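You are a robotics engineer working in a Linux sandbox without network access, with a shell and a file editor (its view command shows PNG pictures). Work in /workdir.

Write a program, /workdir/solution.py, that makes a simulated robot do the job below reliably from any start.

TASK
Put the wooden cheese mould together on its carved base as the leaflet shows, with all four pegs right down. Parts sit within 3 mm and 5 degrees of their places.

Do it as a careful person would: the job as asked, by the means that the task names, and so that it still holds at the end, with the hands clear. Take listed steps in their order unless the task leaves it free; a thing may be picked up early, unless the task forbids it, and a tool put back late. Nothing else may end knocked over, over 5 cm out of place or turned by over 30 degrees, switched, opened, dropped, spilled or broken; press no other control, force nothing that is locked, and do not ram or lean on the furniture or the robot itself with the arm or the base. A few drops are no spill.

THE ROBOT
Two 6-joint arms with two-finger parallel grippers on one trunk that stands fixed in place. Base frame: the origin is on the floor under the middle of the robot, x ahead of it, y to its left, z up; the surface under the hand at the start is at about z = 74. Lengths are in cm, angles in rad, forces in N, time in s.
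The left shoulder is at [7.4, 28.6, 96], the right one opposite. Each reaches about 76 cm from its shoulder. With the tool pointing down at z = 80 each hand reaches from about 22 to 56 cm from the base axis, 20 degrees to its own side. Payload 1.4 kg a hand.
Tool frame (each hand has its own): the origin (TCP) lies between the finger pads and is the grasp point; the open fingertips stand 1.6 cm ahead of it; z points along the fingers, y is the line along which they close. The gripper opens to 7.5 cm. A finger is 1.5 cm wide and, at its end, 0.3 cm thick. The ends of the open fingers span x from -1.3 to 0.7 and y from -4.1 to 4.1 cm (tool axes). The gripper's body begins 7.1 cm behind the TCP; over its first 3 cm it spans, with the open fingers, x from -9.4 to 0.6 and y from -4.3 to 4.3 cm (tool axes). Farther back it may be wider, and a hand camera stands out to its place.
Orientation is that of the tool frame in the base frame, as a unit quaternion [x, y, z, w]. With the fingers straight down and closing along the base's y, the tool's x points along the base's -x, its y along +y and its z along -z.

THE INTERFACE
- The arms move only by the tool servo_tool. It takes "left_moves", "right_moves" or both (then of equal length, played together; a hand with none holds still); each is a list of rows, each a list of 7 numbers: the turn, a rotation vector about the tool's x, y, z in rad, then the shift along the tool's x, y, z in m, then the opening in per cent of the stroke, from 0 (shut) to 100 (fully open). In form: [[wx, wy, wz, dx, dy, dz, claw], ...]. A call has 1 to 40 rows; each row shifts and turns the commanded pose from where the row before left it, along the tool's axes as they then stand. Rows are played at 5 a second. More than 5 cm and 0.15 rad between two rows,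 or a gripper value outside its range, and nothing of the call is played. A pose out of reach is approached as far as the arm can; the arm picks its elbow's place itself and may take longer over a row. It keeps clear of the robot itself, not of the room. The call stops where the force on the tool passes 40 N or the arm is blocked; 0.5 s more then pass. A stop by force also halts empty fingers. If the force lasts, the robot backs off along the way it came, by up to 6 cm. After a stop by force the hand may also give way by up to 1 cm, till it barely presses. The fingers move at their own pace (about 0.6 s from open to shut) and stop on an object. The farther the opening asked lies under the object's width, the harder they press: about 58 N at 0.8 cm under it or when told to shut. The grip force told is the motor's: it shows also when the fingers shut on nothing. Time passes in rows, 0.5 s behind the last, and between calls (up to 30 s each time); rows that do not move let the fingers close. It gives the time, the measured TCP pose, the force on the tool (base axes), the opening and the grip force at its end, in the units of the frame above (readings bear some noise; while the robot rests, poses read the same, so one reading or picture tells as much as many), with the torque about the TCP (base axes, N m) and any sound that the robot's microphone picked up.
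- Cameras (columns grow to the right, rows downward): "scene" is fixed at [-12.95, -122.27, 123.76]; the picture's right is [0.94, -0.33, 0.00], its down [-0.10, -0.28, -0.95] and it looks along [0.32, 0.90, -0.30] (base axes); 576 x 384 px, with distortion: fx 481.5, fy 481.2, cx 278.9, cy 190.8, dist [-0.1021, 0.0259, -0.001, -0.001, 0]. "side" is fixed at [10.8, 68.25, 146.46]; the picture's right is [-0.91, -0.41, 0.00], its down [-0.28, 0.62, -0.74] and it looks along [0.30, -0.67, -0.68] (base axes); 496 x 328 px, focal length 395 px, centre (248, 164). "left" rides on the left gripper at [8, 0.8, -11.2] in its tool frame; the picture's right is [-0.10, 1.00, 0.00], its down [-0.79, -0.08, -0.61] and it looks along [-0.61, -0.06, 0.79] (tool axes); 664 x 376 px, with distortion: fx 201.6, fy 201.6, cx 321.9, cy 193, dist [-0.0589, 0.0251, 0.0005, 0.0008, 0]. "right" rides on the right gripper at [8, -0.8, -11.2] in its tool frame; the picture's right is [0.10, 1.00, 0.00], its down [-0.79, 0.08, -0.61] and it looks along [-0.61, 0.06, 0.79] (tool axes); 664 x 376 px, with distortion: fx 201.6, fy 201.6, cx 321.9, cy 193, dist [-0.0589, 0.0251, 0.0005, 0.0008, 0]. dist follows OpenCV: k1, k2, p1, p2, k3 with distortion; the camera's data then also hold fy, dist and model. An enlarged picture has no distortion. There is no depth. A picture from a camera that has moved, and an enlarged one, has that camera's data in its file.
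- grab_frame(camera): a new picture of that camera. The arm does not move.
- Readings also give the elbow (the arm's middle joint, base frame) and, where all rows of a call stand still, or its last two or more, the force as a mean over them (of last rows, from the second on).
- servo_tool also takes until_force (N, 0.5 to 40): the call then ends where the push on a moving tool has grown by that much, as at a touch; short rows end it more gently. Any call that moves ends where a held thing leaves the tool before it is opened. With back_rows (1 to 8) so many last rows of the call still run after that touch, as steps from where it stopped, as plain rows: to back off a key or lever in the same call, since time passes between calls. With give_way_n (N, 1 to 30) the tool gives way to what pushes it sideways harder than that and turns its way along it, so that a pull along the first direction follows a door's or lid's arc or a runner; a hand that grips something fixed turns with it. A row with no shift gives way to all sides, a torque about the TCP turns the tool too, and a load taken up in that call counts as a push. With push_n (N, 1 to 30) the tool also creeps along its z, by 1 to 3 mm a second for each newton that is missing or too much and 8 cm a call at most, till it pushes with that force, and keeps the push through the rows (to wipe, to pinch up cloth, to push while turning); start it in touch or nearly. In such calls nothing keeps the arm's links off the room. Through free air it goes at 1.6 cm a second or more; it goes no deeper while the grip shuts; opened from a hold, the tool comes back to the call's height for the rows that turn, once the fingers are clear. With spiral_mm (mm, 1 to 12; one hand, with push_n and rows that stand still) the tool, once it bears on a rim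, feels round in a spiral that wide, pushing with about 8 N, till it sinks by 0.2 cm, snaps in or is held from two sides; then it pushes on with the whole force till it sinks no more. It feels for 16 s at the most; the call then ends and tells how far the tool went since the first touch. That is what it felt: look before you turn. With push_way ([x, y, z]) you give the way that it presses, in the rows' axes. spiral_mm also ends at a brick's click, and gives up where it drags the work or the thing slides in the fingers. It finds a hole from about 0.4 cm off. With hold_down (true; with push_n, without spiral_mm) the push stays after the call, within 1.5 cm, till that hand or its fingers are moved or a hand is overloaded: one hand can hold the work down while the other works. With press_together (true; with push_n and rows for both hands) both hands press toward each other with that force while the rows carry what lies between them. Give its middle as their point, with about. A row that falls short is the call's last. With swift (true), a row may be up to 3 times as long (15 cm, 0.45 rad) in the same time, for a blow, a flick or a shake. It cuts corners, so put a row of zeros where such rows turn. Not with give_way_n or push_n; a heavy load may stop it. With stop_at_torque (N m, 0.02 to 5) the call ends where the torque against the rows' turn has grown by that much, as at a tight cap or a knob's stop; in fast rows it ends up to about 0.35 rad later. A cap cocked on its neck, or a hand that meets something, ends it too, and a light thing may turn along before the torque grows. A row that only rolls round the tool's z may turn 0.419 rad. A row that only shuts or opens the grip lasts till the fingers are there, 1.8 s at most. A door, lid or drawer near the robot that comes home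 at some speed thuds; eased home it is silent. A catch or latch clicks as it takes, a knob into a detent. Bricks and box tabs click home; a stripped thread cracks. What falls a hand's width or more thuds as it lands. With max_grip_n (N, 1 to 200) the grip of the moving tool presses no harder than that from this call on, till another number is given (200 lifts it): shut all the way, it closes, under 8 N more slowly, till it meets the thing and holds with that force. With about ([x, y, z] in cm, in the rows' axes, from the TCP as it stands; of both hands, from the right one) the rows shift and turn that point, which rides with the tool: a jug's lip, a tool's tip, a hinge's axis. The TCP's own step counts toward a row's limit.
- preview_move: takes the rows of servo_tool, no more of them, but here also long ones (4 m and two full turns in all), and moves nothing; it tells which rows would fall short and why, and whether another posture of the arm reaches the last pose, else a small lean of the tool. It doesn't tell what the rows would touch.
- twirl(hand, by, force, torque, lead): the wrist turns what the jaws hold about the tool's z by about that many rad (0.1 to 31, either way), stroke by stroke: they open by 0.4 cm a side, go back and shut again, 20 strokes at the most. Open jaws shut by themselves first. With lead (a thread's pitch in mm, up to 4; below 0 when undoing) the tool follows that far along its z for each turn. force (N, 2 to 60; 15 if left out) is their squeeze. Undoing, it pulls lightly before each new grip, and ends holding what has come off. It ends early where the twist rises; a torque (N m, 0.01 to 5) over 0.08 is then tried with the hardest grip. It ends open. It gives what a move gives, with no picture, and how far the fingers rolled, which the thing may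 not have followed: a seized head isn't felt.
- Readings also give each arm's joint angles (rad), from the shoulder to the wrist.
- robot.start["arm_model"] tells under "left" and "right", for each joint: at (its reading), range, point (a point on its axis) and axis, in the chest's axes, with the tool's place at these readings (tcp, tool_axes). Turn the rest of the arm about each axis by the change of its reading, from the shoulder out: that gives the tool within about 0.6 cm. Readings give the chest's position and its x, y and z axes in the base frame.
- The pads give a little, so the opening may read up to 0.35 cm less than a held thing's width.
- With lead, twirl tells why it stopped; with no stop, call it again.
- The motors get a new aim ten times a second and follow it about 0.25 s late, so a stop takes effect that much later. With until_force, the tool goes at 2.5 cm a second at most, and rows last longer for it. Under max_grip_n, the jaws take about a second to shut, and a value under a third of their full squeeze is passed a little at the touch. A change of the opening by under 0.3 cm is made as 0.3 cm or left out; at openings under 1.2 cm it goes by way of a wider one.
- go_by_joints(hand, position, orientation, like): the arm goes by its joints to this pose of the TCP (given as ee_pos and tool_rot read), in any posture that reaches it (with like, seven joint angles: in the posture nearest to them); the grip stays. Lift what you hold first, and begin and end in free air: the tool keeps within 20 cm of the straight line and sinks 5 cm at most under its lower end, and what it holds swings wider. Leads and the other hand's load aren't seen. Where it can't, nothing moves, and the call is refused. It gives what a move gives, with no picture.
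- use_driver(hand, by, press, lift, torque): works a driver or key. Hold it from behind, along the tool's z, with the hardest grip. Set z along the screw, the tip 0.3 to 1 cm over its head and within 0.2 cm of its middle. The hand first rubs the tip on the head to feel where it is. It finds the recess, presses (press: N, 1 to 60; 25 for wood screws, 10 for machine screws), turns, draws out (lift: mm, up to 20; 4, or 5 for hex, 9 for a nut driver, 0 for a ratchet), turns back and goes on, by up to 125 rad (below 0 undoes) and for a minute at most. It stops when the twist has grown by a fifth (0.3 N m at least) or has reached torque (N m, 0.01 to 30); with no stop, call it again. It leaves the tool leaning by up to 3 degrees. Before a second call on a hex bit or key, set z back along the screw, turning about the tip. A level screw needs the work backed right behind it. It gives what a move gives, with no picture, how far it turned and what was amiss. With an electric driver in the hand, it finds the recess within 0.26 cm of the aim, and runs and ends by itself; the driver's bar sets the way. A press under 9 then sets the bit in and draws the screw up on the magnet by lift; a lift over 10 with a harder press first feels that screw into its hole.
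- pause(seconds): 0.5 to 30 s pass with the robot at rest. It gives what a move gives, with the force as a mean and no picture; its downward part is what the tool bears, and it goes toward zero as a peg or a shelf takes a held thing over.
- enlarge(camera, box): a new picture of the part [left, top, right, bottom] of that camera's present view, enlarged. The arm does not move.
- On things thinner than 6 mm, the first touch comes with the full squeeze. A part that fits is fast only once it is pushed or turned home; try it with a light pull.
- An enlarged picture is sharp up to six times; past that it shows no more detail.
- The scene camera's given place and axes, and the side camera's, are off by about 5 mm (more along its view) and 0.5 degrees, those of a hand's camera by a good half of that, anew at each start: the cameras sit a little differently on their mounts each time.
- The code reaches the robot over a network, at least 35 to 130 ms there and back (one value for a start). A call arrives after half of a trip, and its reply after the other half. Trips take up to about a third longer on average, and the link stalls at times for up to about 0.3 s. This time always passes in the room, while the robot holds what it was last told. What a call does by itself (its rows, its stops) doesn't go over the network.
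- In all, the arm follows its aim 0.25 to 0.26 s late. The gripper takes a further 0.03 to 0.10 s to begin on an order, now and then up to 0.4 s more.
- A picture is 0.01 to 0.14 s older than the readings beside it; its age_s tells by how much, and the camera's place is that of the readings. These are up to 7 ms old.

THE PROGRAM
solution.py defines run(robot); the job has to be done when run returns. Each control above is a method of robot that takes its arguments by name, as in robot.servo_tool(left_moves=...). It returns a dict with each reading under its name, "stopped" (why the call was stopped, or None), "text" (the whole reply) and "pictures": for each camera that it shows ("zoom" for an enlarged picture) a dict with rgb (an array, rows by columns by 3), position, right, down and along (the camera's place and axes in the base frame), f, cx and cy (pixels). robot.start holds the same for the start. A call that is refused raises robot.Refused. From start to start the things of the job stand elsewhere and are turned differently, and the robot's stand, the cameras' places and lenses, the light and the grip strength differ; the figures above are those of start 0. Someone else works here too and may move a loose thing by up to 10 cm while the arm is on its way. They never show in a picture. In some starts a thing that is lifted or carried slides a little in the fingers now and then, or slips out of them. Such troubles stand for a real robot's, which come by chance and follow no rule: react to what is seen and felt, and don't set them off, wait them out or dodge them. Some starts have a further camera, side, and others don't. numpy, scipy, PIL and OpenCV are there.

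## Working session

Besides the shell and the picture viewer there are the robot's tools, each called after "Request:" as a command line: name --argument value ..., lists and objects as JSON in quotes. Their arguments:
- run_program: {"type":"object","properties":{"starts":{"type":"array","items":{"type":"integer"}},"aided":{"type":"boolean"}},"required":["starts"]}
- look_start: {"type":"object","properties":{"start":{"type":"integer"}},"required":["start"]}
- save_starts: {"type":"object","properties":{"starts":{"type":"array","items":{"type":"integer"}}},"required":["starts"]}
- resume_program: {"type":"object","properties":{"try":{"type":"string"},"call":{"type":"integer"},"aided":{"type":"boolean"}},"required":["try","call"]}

Start 0 reads:
t: 0.0
left_ee_pos: [26.33, 6.2, 95.89]
left_tool_rot: [0.006, 1.0, -0.008, -0.003]
left_force: [-0.5, 0.4, -0.5]
left_ft_torque: [0.01, 0.01, -0.03]
left_finger_gap: 7.5
left_gripper_force: 0.0
left_joint angles: [0.761, 0.269, 0.0, 1.606, 1.262, 1.557, 0.749]
left_elbow: [12.5, 23.8, 121.49]
right_ee_pos: [33.85, -20.24, 95.7]
right_tool_rot: [-0.002, 1.0, 0.005, -0.001]
right_force: [-0.6, 0.1, 0.0]
right_ft_torque: [0.03, -0.04, 0.03]
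right_finger_gap: 7.5
right_gripper_force: 0.0
right_joint angles: [0.29, 0.25, 0.0, 1.635, 1.255, 1.56, 0.284]
right_elbow: [14.2, -27.6, 121.61]
chest position: [-0.02, -0.01, 96.01]
chest axes: [[1.0, -0.0002, 0.0], [0.0002, 1.0, 0.0], [0.0, 0.0, 1.0]]
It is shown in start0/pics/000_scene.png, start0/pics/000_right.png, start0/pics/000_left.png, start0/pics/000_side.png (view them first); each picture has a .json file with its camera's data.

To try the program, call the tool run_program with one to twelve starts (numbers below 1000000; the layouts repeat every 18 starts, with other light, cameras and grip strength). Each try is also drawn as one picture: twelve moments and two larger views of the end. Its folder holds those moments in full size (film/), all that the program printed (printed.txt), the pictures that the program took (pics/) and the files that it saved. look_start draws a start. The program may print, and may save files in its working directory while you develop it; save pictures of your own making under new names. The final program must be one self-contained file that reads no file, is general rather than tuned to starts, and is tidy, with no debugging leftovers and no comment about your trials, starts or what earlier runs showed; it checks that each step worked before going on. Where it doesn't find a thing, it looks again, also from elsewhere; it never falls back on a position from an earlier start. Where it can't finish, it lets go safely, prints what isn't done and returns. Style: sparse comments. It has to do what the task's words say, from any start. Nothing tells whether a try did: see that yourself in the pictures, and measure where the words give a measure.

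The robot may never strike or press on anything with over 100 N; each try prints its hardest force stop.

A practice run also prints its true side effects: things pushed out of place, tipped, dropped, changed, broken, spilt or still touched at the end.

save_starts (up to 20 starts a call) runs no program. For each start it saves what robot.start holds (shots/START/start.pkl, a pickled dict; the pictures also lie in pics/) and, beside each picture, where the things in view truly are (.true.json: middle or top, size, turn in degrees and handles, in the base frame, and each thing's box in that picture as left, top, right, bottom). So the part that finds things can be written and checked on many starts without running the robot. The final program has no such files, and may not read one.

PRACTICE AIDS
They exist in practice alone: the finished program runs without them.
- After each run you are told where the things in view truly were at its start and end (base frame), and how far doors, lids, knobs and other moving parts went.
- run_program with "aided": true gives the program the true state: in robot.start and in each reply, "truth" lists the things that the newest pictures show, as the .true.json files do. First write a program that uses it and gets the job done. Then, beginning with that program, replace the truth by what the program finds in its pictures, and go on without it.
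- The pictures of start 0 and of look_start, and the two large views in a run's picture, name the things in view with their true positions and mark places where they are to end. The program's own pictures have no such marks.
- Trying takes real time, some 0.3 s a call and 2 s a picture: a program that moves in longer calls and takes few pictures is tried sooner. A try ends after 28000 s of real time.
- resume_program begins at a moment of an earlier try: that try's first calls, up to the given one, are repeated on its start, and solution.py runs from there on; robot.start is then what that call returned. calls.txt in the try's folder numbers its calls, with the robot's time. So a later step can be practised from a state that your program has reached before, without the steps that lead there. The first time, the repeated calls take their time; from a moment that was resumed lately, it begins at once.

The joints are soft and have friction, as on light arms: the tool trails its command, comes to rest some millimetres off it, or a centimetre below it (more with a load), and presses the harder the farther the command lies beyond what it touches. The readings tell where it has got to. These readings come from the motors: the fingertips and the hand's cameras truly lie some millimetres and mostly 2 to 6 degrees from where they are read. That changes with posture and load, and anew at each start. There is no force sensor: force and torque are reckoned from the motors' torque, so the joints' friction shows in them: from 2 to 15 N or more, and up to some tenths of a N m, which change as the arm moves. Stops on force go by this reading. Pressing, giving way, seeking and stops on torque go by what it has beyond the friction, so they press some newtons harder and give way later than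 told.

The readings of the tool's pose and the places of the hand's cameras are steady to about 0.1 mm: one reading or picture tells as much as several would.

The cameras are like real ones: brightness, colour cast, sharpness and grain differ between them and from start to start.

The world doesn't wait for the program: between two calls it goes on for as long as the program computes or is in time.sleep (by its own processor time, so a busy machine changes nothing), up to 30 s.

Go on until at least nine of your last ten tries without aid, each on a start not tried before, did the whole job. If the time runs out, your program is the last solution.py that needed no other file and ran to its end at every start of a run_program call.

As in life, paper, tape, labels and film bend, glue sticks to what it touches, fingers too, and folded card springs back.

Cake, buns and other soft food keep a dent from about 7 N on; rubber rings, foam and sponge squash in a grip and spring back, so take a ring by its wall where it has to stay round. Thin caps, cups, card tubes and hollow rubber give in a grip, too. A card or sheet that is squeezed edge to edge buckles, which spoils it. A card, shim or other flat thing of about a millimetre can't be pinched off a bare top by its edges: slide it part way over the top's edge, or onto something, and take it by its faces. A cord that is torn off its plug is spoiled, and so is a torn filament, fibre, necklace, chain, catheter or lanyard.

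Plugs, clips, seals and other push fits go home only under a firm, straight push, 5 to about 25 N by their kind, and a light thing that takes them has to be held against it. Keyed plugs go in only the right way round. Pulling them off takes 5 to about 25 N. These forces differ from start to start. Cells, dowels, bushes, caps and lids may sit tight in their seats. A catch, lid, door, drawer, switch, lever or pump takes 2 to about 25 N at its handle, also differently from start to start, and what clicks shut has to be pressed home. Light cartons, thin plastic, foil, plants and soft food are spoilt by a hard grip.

```bash
cd /workdir; ls -laR . | head -50; cat start0/pics/*.json
```

```text
.:
total 16
drwxr-xr-x  4 agent agent 4096 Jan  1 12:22 .
drwxr-xr-x 22 root  root  4096 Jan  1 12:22 ..
drwxr-xr-x  2 agent agent 4096 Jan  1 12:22 pics
drwxr-xr-x  3 agent agent 4096 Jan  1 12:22 start0

./pics:
total 8
drwxr-xr-x 2 agent agent 4096 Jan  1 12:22 .
drwxr-xr-x 4 agent agent 4096 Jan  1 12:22 ..

./start0:
total 12
drwxr-xr-x 3 agent agent 4096 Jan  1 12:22 .
drwxr-xr-x 4 agent agent 4096 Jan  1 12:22 ..
drwxr-xr-x 2 agent agent 4096 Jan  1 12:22 pics

./start0/pics:
total 1244
drwxr-xr-x 2 agent agent   4096 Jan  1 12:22 .
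drwxr-xr-x 3 agent agent   4096 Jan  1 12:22 ..
-rw-r--r-- 1 agent agent    273 Jan  1  1970 000_left.json
-rw-r--r-- 1 agent agent 321952 Jan  1  1970 000_left.png
-rw-r--r-- 1 agent agent    274 Jan  1  1970 000_right.json
-rw-r--r-- 1 agent agent 305985 Jan  1  1970 000_right.png
-rw-r--r-- 1 agent agent    276 Jan  1  1970 000_scene.json
-rw-r--r-- 1 agent agent 344839 Jan  1  1970 000_scene.png
-rw-r--r-- 1 agent agent    195 Jan  1  1970 000_side.json
-rw-r--r-- 1 agent agent 266758 Jan  1  1970 000_side.png
{"position": [18.36, 7.2, 107.11], "right": [0.1091, 0.9939, -0.0159], "down": [0.7894, -0.0769, 0.609], "along": [0.6041, -0.0789, -0.7931], "f": 201.6, "cx": 321.9, "cy": 193.0, "fy": 201.6, "dist": [-0.0589, 0.0251, 0.0005, 0.0008, 0], "model": "radial", "age_s": 0.036}{"position": [25.97, -21.05, 106.76], "right": [-0.1029, 0.9946, 0.0097], "down": [0.7881, 0.0756, 0.611], "along": [0.6069, 0.0705, -0.7916], "f": 201.6, "cx": 321.9, "cy": 193.0, "fy": 201.6, "dist": [-0.0589, 0.0251, 0.0005, 0.0008, 0], "model": "radial", "age_s": 0.019}{"position": [-12.95, -122.27, 123.76], "right": [0.9428, -0.3335, 0.0], "down": [-0.1006, -0.2843, -0.9534], "along": [0.318, 0.8989, -0.3016], "f": 481.5, "cx": 278.9, "cy": 190.8, "fy": 481.2, "dist": [-0.1021, 0.0259, -0.001, -0.001, 0], "model": "radial", "age_s": 0.017}{"position": [10.8, 68.25, 146.46], "right": [-0.912, -0.4101, 0.0], "down": [-0.2775, 0.6172, -0.7362], "along": [0.3019, -0.6715, -0.6768], "f": 394.6, "cx": 248.0, "cy": 164.0, "age_s": 0.025}
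```

View /workdir/start0/pics/000_scene.png

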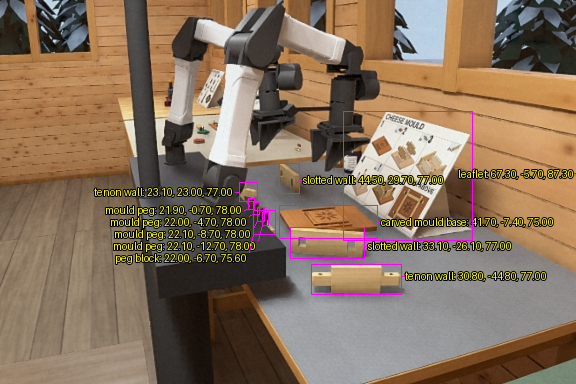

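View /workdir/start0/pics/000_right.png

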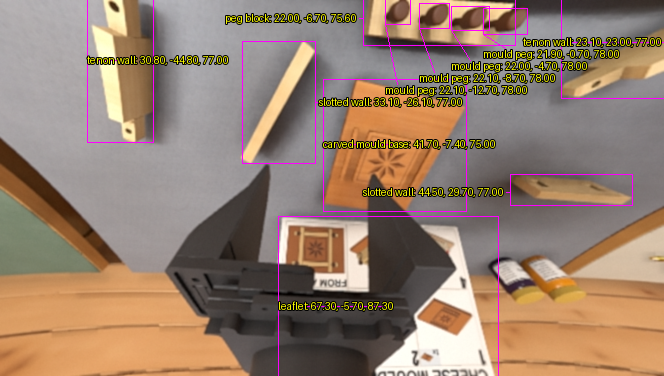

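View /workdir/start0/pics/000_left.png

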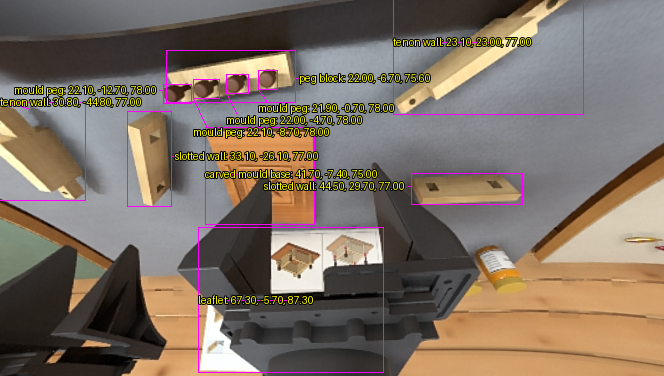

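View /workdir/start0/pics/000_side.png

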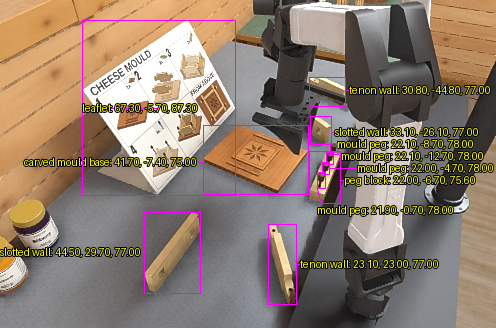

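Request:
save_starts --starts '[0,1,2,3,4,5,6,7,8,9,10,11,12,13,14,15,16,17]'

```text
shots/0: start.pkl, pics/000_scene.true.json, pics/000_right.true.json, pics/000_left.true.json, pics/000_side.true.json
shots/1: start.pkl, pics/000_scene.true.json, pics/000_right.true.json, pics/000_left.true.json, pics/000_side.true.json
shots/2: start.pkl, pics/000_scene.true.json, pics/000_right.true.json, pics/000_left.true.json, pics/000_side.true.json
shots/3: start.pkl, pics/000_scene.true.json, pics/000_right.true.json, pics/000_left.true.json, pics/000_side.true.json
shots/4: start.pkl, pics/000_scene.true.json, pics/000_right.true.json, pics/000_left.true.json, pics/000_side.true.json
shots/5: start.pkl, pics/000_scene.true.json, pics/000_right.true.json, pics/000_left.true.json, pics/000_side.true.json
shots/6: start.pkl, pics/000_scene.true.json, pics/000_right.true.json, pics/000_left.true.json, pics/000_side.true.json
shots/7: start.pkl, pics/000_scene.true.json, pics/000_right.true.json, pics/000_left.true.json, pics/000_side.true.json
shots/8: start.pkl, pics/000_scene.true.json, pics/000_right.true.json, pics/000_left.true.json, pics/000_side.true.json
shots/9: start.pkl, pics/000_scene.true.json, pics/000_right.true.json, pics/000_left.true.json, pics/000_side.true.json
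shots/10: start.pkl, pics/000_scene.true.json, pics/000_right.true.json, pics/000_left.true.json, pics/000_side.true.json
shots/11: start.pkl, pics/000_scene.true.json, pics/000_right.true.json, pics/000_left.true.json, pics/000_side.true.json
shots/12: start.pkl, pics/000_scene.true.json, pics/000_right.true.json, pics/000_left.true.json, pics/000_side.true.json
shots/13: start.pkl, pics/000_scene.true.json, pics/000_right.true.json, pics/000_left.true.json, pics/000_side.true.json
shots/14: start.pkl, pics/000_scene.true.json, pics/000_right.true.json, pics/000_left.true.json, pics/000_side.true.json
shots/15: start.pkl, pics/000_scene.true.json, pics/000_right.true.json, pics/000_left.true.json, pics/000_side.true.json
shots/16: start.pkl, pics/000_scene.true.json, pics/000_right.true.json, pics/000_left.true.json, pics/000_side.true.json
shots/17: start.pkl, pics/000_scene.true.json, pics/000_right.true.json, pics/000_left.true.json, pics/000_side.true.json
```

```bash
cd /workdir; cat > solution.py <<'EOF'
import pickle
def run(robot):
    print(robot.start.keys())
    print(robot.start['text'])
    for k,v in robot.start.items():
        if k not in('pictures','text'): print(k,v)
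    r=robot.enlarge(camera='side',box=[80,15,240,200])
    r=robot.enlarge(camera='scene',box=[340,105,480,240])
    r=robot.enlarge(camera='side',box=[200,110,345,215])
    r=robot.enlarge(camera='side',box=[130,200,310,310])
    r=robot.enlarge(camera='scene',box=[270,195,410,300])
    r=robot.enlarge(camera='left',box=[150,40,310,120])
    print(r['text'])
    print({k:v for k,v in r['pictures']['zoom'].items() if k!='rgb'})
EOF
nproc; free -g; python3 -c "import numpy,scipy,cv2,PIL;print(numpy.__version__,scipy.__version__,cv2.__version__)"; pip list 2>/dev/null
```

```text
2
               total        used        free      shared  buff/cache   available
Mem:               3           0           3           0           0           3
Swap:              0           0           0
2.3.5 1.16.1 4.12.0
```

Request:
run_program --starts '[0]' --aided true

```text
start 0: the program ran to its end; ended at 1 s after 6 calls; force stops 0; side effects: none; picture: runs/002_start0/film.png
truly, at the start (base frame, cm): carved mould base middle [41.7, -7.4, 75.0], turned 173.0 degrees; tenon wall middle [23.1, 23.0, 77.0], turned -56.0 degrees; slotted wall middle [44.5, 29.7, 77.0], turned 178.0 degrees; tenon wall middle [30.8, -44.8, 77.0], turned -21.0 degrees; slotted wall middle [33.1, -26.1, 77.0], turned -121.0 degrees; mould peg middle [21.9, -0.7, 78.0], turned -89.0 degrees; mould peg middle [22.0, -4.7, 78.0], turned -89.0 degrees; mould peg middle [22.1, -8.7, 78.0], turned -89.0 degrees; mould peg middle [22.1, -12.7, 78.0], turned -89.0 degrees; peg block middle [22.0, -6.7, 75.6], turned -89.0 degrees; leaflet middle [67.3, -5.7, 87.3], turned -92.0 degrees
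truly, at the end (base frame, cm): carved mould base middle [41.7, -7.4, 75.0], turned 173.0 degrees; tenon wall middle [23.1, 23.0, 77.0], turned -56.0 degrees; slotted wall middle [44.5, 29.7, 77.0], turned 178.0 degrees; tenon wall middle [30.8, -44.8, 77.0], turned -21.0 degrees; slotted wall middle [33.1, -26.1, 77.0], turned -121.0 degrees; mould peg middle [21.9, -0.7, 78.0], turned -89.0 degrees; mould peg middle [22.0, -4.7, 78.0], turned -89.0 degrees; mould peg middle [22.1, -8.7, 78.0], turned -89.0 degrees; mould peg middle [22.1, -12.7, 78.0], turned -89.0 degrees; peg block middle [22.0, -6.7, 75.6], turned -89.0 degrees; leaflet middle [67.3, -5.7, 87.3], turned -92.0 degrees
[1.7, 1.7, 7.0], 'yaw': -89.0, 'tilt': 0, 'foot_top_z': [74.5, 81.5]}, {'name': 'mould peg', 'centre': [22.0, -4.7, 78.0], 'size': [1.7, 1.7, 7.0], 'yaw': -89.0, 'tilt': 0, 'foot_top_z': [74.5, 81.5]}, {'name': 'mould peg', 'centre': [22.1, -8.7, 78.0], 'size': [1.7, 1.7, 7.0], 'yaw': -89.0, 'tilt': 0, 'foot_top_z': [74.5, 81.5]}, {'name': 'mould peg', 'centre': [22.1, -12.7, 78.0], 'size': [1.7, 1.7, 7.0], 'yaw': -89.0, 'tilt': 0, 'foot_top_z': [74.5, 81.5]}, {'name': 'peg block', 'centre': [22.0, -6.7, 75.6], 'size': [16.0, 3.6, 3.2], 'yaw': -89.0, 'tilt': 0, 'foot_top_z': [74.0, 77.2]}, {'name': 'leaflet', 'centre': [67.3, -5.7, 87.3], 'size': [42.0, 19.3, 26.5], 'yaw': -92.0, 'tilt': 0, 'foot_top_z': [74.0, 100.5]}]
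arm_model {'left': {'at': [0.76079, 0.26791, 0.0, 1.605, 1.2617, 1.55666, 0.74875], 'range': [[-2.58309, 3.01942], [-1.53589, 2.05949], [0.0, 0.0], [0.03491, 3.05433], [-1.53589, 1.53589], [0.03491, 3.10669], [-2.05949, 2.05949]], 'point': [[6.0, 30.0, -4.09], [7.45, 28.62, 0.0], [7.45, 28.62, 0.0], [12.51, 23.8, 25.46], [30.74, 6.44, 23.9], [33.64, 3.69, 16.52], [30.77, 6.36, 12.97]], 'axis': [[0.0, 0.0, -1.0], [0.6894, 0.7243, 0.0], [0.0, 0.0, 0.0], [0.6894, 0.7243, 0.0], [0.6894, 0.7243, 0.0], [0.7243, -0.6894, 0.0069], [0.0047, 0.015, 0.9999]], 'slides': [False, False, False, False, False, False, False], 'tcp': [26.31, 6.21, -0.11], 'tool_axes': [[-0.9999, 0.0121, 0.0046], [0.0121, 0.9998, -0.0151], [-0.0047, -0.015, -0.9999]]}, 'right': {'at': [0.2899, 0.24958, 0.0, 1.63537, 1.25559, 1.56067, 0.28519], 'range': [[-2.58309, 3.01942], [-1.53589, 2.05949], [0.0, 0.0], [0.03491, 3.05433], [-1.53589, 1.53589], [0.03491, 3.10669], [-2.05949, 2.05949]], 'point': [[6.0, -30.0, -4.09], [7.92, -29.43, 0.0], [7.92, -29.43, 0.0], [14.16, -27.56, 25.58], [38.27, -20.37, 23.72], [42.06, -19.24, 16.32], [38.27, -20.34, 12.79]], 'axis': [[0.0, 0.0, 1.0], [-0.2858, 0.9583, 0.0], [0.0, 0.0, 0.0], [-0.2858, 0.9583, 0.0], [-0.2858, 0.9583, 0.0], [-0.9583, -0.2858, -0.0011], [-0.0018, 0.01, -0.9999]], 'slides': [False, False, False, False, False, False, False], 'tcp': [33.85, -20.23, -0.3], 'tool_axes': [[-1.0, -0.0048, 0.0018], [-0.0048, 0.9999, 0.01], [-0.0018, 0.01, -0.9999]]}}
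3.99 times; it has an f, cx and cy of its own
{'position': array([ 18.36,   7.2 , 107.11]), 'right': array([ 0.1091,  0.9939, -0.0162]), 'down': array([ 0.7896, -0.0767,  0.6088]), 'along': array([ 0.6038, -0.0791, -0.7931]), 'f': 803.4, 'cx': 711.8, 'cy': 651.4, 'age_s': 0.033}
```

```bash
cd /workdir; ls -R runs | head -50; cat runs/002_start0/printed.txt | cut -c1-3000; cat shots/0/pics/000_left.true.json
```

```text
runs:
002_start0

runs/002_start0:
calls.txt
film
film.png
pics
printed.txt
solution.py

runs/002_start0/film:
00_0s.png
01_0s.png
02_0s.png
03_0s.png
04_0s.png
05_0s.png
06_1s.png
07_1s.png
08_1s.png
09_1s.png
10_1s.png
11_1s.png

runs/002_start0/pics:
000_left.json
000_left.png
000_right.json
000_right.png
000_scene.json
000_scene.png
000_side.json
000_side.png
001_zoom.json
001_zoom.png
002_zoom.json
002_zoom.png
003_zoom.json
003_zoom.png
004_zoom.json
004_zoom.png
005_zoom.json
005_zoom.png
006_zoom.json
006_zoom.png
dict_keys(['stopped', 'text', 't', 'left_ee_pos', 'left_tool_rot', 'left_force', 'left_ft_torque', 'left_finger_gap', 'left_gripper_force', 'left_joint angles', 'left_elbow', 'right_ee_pos', 'right_tool_rot', 'right_force', 'right_ft_torque', 'right_finger_gap', 'right_gripper_force', 'right_joint angles', 'right_elbow', 'chest position', 'chest axes', 'truth', 'pictures', 'arm_model'])
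t: 0.0
left_ee_pos: [26.33, 6.2, 95.89]
left_tool_rot: [0.006, 1.0, -0.008, -0.003]
left_force: [-0.5, 0.4, -0.5]
left_ft_torque: [0.01, 0.01, -0.03]
left_finger_gap: 7.5
left_gripper_force: 0.0
left_joint angles: [0.761, 0.269, 0.0, 1.606, 1.262, 1.557, 0.749]
left_elbow: [12.5, 23.8, 121.49]
right_ee_pos: [33.85, -20.24, 95.7]
right_tool_rot: [-0.002, 1.0, 0.005, -0.001]
right_force: [-0.6, 0.1, 0.0]
right_ft_torque: [0.03, -0.04, 0.03]
right_finger_gap: 7.5
right_gripper_force: 0.0
right_joint angles: [0.29, 0.25, 0.0, 1.635, 1.255, 1.56, 0.284]
right_elbow: [14.2, -27.6, 121.61]
chest position: [-0.02, -0.01, 96.01]
chest axes: [[1.0, -0.0002, 0.0], [0.0002, 1.0, 0.0], [0.0, 0.0, 1.0]]
stopped None
t 0.0
left_ee_pos [26.33, 6.2, 95.89]
left_tool_rot [0.006, 1.0, -0.008, -0.003]
left_force [-0.5, 0.4, -0.5]
left_ft_torque [0.01, 0.01, -0.03]
left_finger_gap 7.5
left_gripper_force 0.0
left_joint angles [0.761, 0.269, 0.0, 1.606, 1.262, 1.557, 0.749]
left_elbow [12.5, 23.8, 121.49]
right_ee_pos [33.85, -20.24, 95.7]
right_tool_rot [-0.002, 1.0, 0.005, -0.001]
right_force [-0.6, 0.1, 0.0]
right_ft_torque [0.03, -0.04, 0.03]
right_finger_gap 7.5
right_gripper_force 0.0
right_joint angles [0.29, 0.25, 0.0, 1.635, 1.255, 1.56, 0.284]
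right_elbow [14.2, -27.6, 121.61]
chest position [-0.02, -0.01, 96.01]
chest axes [[1.0, -0.0002, 0.0], [0.0002, 1.0, 0.0], [0.0, 0.0, 1.0]]
truth [{'name': 'carved mould base', 'centre': [41.7, -7.4, 75.0], 'size': [23.0, 18.0, 2.0], 'yaw': 173.0, 'tilt': 0, 'foot_top_z': [74.0, 76.0]}, {'name': 'tenon wall', 'centre': [23.1, 23.0, 77.0], 'size': [18.0, 1.6, 6.0], 'yaw': -56.0, 'tilt': 0, 'foot_top_z': [74.0, 80.0]}, {'name': 'slotted wall', 'centre': [44.5, 29.7, 77.0], 'size': [1.6, 17.2, 6.0], 'yaw': 178.0, 'tilt': 0, 'foot_top_z': [74.0, 80.0]}, {'name': 'tenon wall', 'centre': [30.8, -44.8, 77.0], 'size': [18.0, 1.6, 6.0], 'yaw': -21.0, 'tilt': 0, 'foot_top_z': [74.0, 80.0]}, {'name': 'slotted wall', 'centre': [33.1, -26.1, 77.0], 'size': [1.6, 17.2, 6.0], 'yaw': -121.0, 'tilt': 0, 'foot_top_z': [74.0, 80.0]}, {'name': 'mould peg', 'centre': [21.9, -0.7, 78.0], 'size': [1.7, 1.7, 7.0], 'yaw': -89.0, 'tilt': 0, 'foot_top_z': [74.5, 81.5]}, {'name': 'mould peg', 'centre': [22.0, -4.7, 78.0], 'size': [1.7, 1.7, 7.0], 'yaw': -89.0, 'tilt': 0, 'foot_top_z': [74.5, 81.5]}, {'name': 'mould peg', 'centre': [22.1, -8.7, 78.0], 'size': [1.7, 1.7, 7.0], 'yaw': -89.0, 'tilt': 0, 'foot_top_z': [74.5, 81.5]}, {'name': 'mould peg', 'centre': [22.1, -12.7, 78.0], 'size': [1.7, 1.7, 7.0], 'yaw': -89.0, 'tilt': 0, 'foot_top_z': [74.5, 81.5]}, {'name': 'peg block', 'centre': [22.0, -6.7, 75.6], 'size': [16.0, 3.6, 3.2], 'yaw': -89.0, 'tilt': 0, 'foot_top_z': [74.0, 77.2]}, {'name': 'leaflet', 'centre': [67.3, -5.7, 87.3], 'size': [42.0, 19.3, 26.5], 'yaw': -92.0, 'tilt': 0, 'foot_top_z': [74.0, 100.5]}]
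arm_model {'left': {'at': [0.76079, 0.26791, 0.0, 1.605, 1.2617, 1.55666, 0.74875], 'range': [[-2.58309, 3.01942], [-1.53589, 2.05949], [0.0, 0.0], [0.03491, 3.05433], [-1.53589, 1.53589], [0.03491, 3.10669], [-2.05949, 2.05949]], 'point': [[6.0, 30.0, -4.09], [7.45, 28.62, 0.0], [7.45, 28.62, 0.0], [12.51, 23.8, 25.46], [30.74, 6.44, 23.9], [33.64, 3.69, 16.52], [30.77, 6.36, 12.97]], 'axis': [[0.0, 0.0, -1.0], [0.6894, 0.7243, 0.0], [0.0, 0.0, 0.0], [0.6894, 0.7243, 0.0], [0.6894, 0.7243, 0.0], [0.7243, -0.6894, 0.0069], [0.0047, 0.015, 0.9999]], 'slides': [False, False, False, False, False, False, False], 'tcp': [26.31, 6.21, -0.11], 'tool_axes': [[-0.9999, 0.0121, 0.0046], [0.0121, 0.9998, -0.0151], [-0.0047, -0.015, -0.9999]]}, 'right': {'at': [0.2899, 0.24958, 0.0, 1.63537, 1.25559, 1.56067, 0.28519], 'range': [[-2.58309, 3.01942], [-1.53589, 2.05949], [0.0, 0.0], [0.03491, 3.05433], [-1.53589, 1.53589], [0.03491, 3.10669], [-2.05949, 2.05949]], 'point': [[6.0, -30.0, -4.09], [7.92, -29.43, 0.0], [7.92, -29.43, 0.0], [14.16, -27.56, 25.58], [38.27, -20.37, 23.72], [42.06, -19.24, 16.32], [38.27, -20.34, 12.79]], 'axis': [[0.0, 0.0, 1.0], [-0.2858, 0.9583, 0.0], [0.0, 0.0, 0.0], [-0.2858, 0.9583, 0.0], [-0.2858, 0.9583, 0.0], [-0.9583, -0.2858, -0.0011], [-0.0018, 0.01, -0.9999]], 'slides': [False, False, False, False, False, False, False], 'tcp': [33.85, -20.23, -0.3], 'tool_axes': [[-1.0, -0.0048, 0.0018], [-0.0048, 0.9999, 0.01], [-0.0018, 0.01, -0.9999]]}}
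3.99 times; it has an f, cx and cy of its own
{'position': array([ 18.36,   7.2 , 107.11]), 'right': array([ 0.1091,  0.9939, -0.0162]), 'down': array([ 0.7896, -0.0767,  0.6088]), 'along': array([ 0.6038, -0.0791, -0.7931]), 'f': 803.4, 'cx': 711.8, 'cy': 651.4, 'age_s': 0.033}
{"time_s": 0.0, "things": [{"name": "carved mould base", "centre": [41.7, -7.4, 75.0], "size": [23.0, 18.0, 2.0], "yaw": 173.0, "tilt": 0, "foot_top_z": [74.0, 76.0], "box": [205, 127, 314, 224]}, {"name": "tenon wall", "centre": [23.1, 23.0, 77.0], "size": [18.0, 1.6, 6.0], "yaw": -56.0, "tilt": 0, "foot_top_z": [74.0, 80.0], "box": [393, -26, 583, 114]}, {"name": "slotted wall", "centre": [44.5, 29.7, 77.0], "size": [1.6, 17.2, 6.0], "yaw": 178.0, "tilt": 0, "foot_top_z": [74.0, 80.0], "box": [411, 173, 522, 204]}, {"name": "tenon wall", "centre": [30.8, -44.8, 77.0], "size": [18.0, 1.6, 6.0], "yaw": -21.0, "tilt": 0, "foot_top_z": [74.0, 80.0], "box": [-29, 102, 85, 200]}, {"name": "slotted wall", "centre": [33.1, -26.1, 77.0], "size": [1.6, 17.2, 6.0], "yaw": -121.0, "tilt": 0, "foot_top_z": [74.0, 80.0], "box": [127, 111, 171, 206]}, {"name": "mould peg", "centre": [21.9, -0.7, 78.0], "size": [1.7, 1.7, 7.0], "yaw": -89.0, "tilt": 0, "foot_top_z": [74.5, 81.5], "box": [258, 70, 277, 89]}, {"name": "mould peg", "centre": [22.0, -4.7, 78.0], "size": [1.7, 1.7, 7.0], "yaw": -89.0, "tilt": 0, "foot_top_z": [74.5, 81.5], "box": [226, 74, 248, 93]}, {"name": "mould peg", "centre": [22.1, -8.7, 78.0], "size": [1.7, 1.7, 7.0], "yaw": -89.0, "tilt": 0, "foot_top_z": [74.5, 81.5], "box": [193, 79, 219, 98]}, {"name": "mould peg", "centre": [22.1, -12.7, 78.0], "size": [1.7, 1.7, 7.0], "yaw": -89.0, "tilt": 0, "foot_top_z": [74.5, 81.5], "box": [163, 84, 191, 103]}, {"name": "peg block", "centre": [22.0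, -6.7, 75.6], "size": [16.0, 3.6, 3.2], "yaw": -89.0, "tilt": 0, "foot_top_z": [74.0, 77.2], "box": [166, 50, 295, 102]}, {"name": "leaflet", "centre": [67.3, -5.7, 87.3], "size": [42.0, 19.3, 26.5], "yaw": -92.0, "tilt": 0, "foot_top_z": [74.0, 100.5], "box": [198, 227, 383, 372]}]}
```

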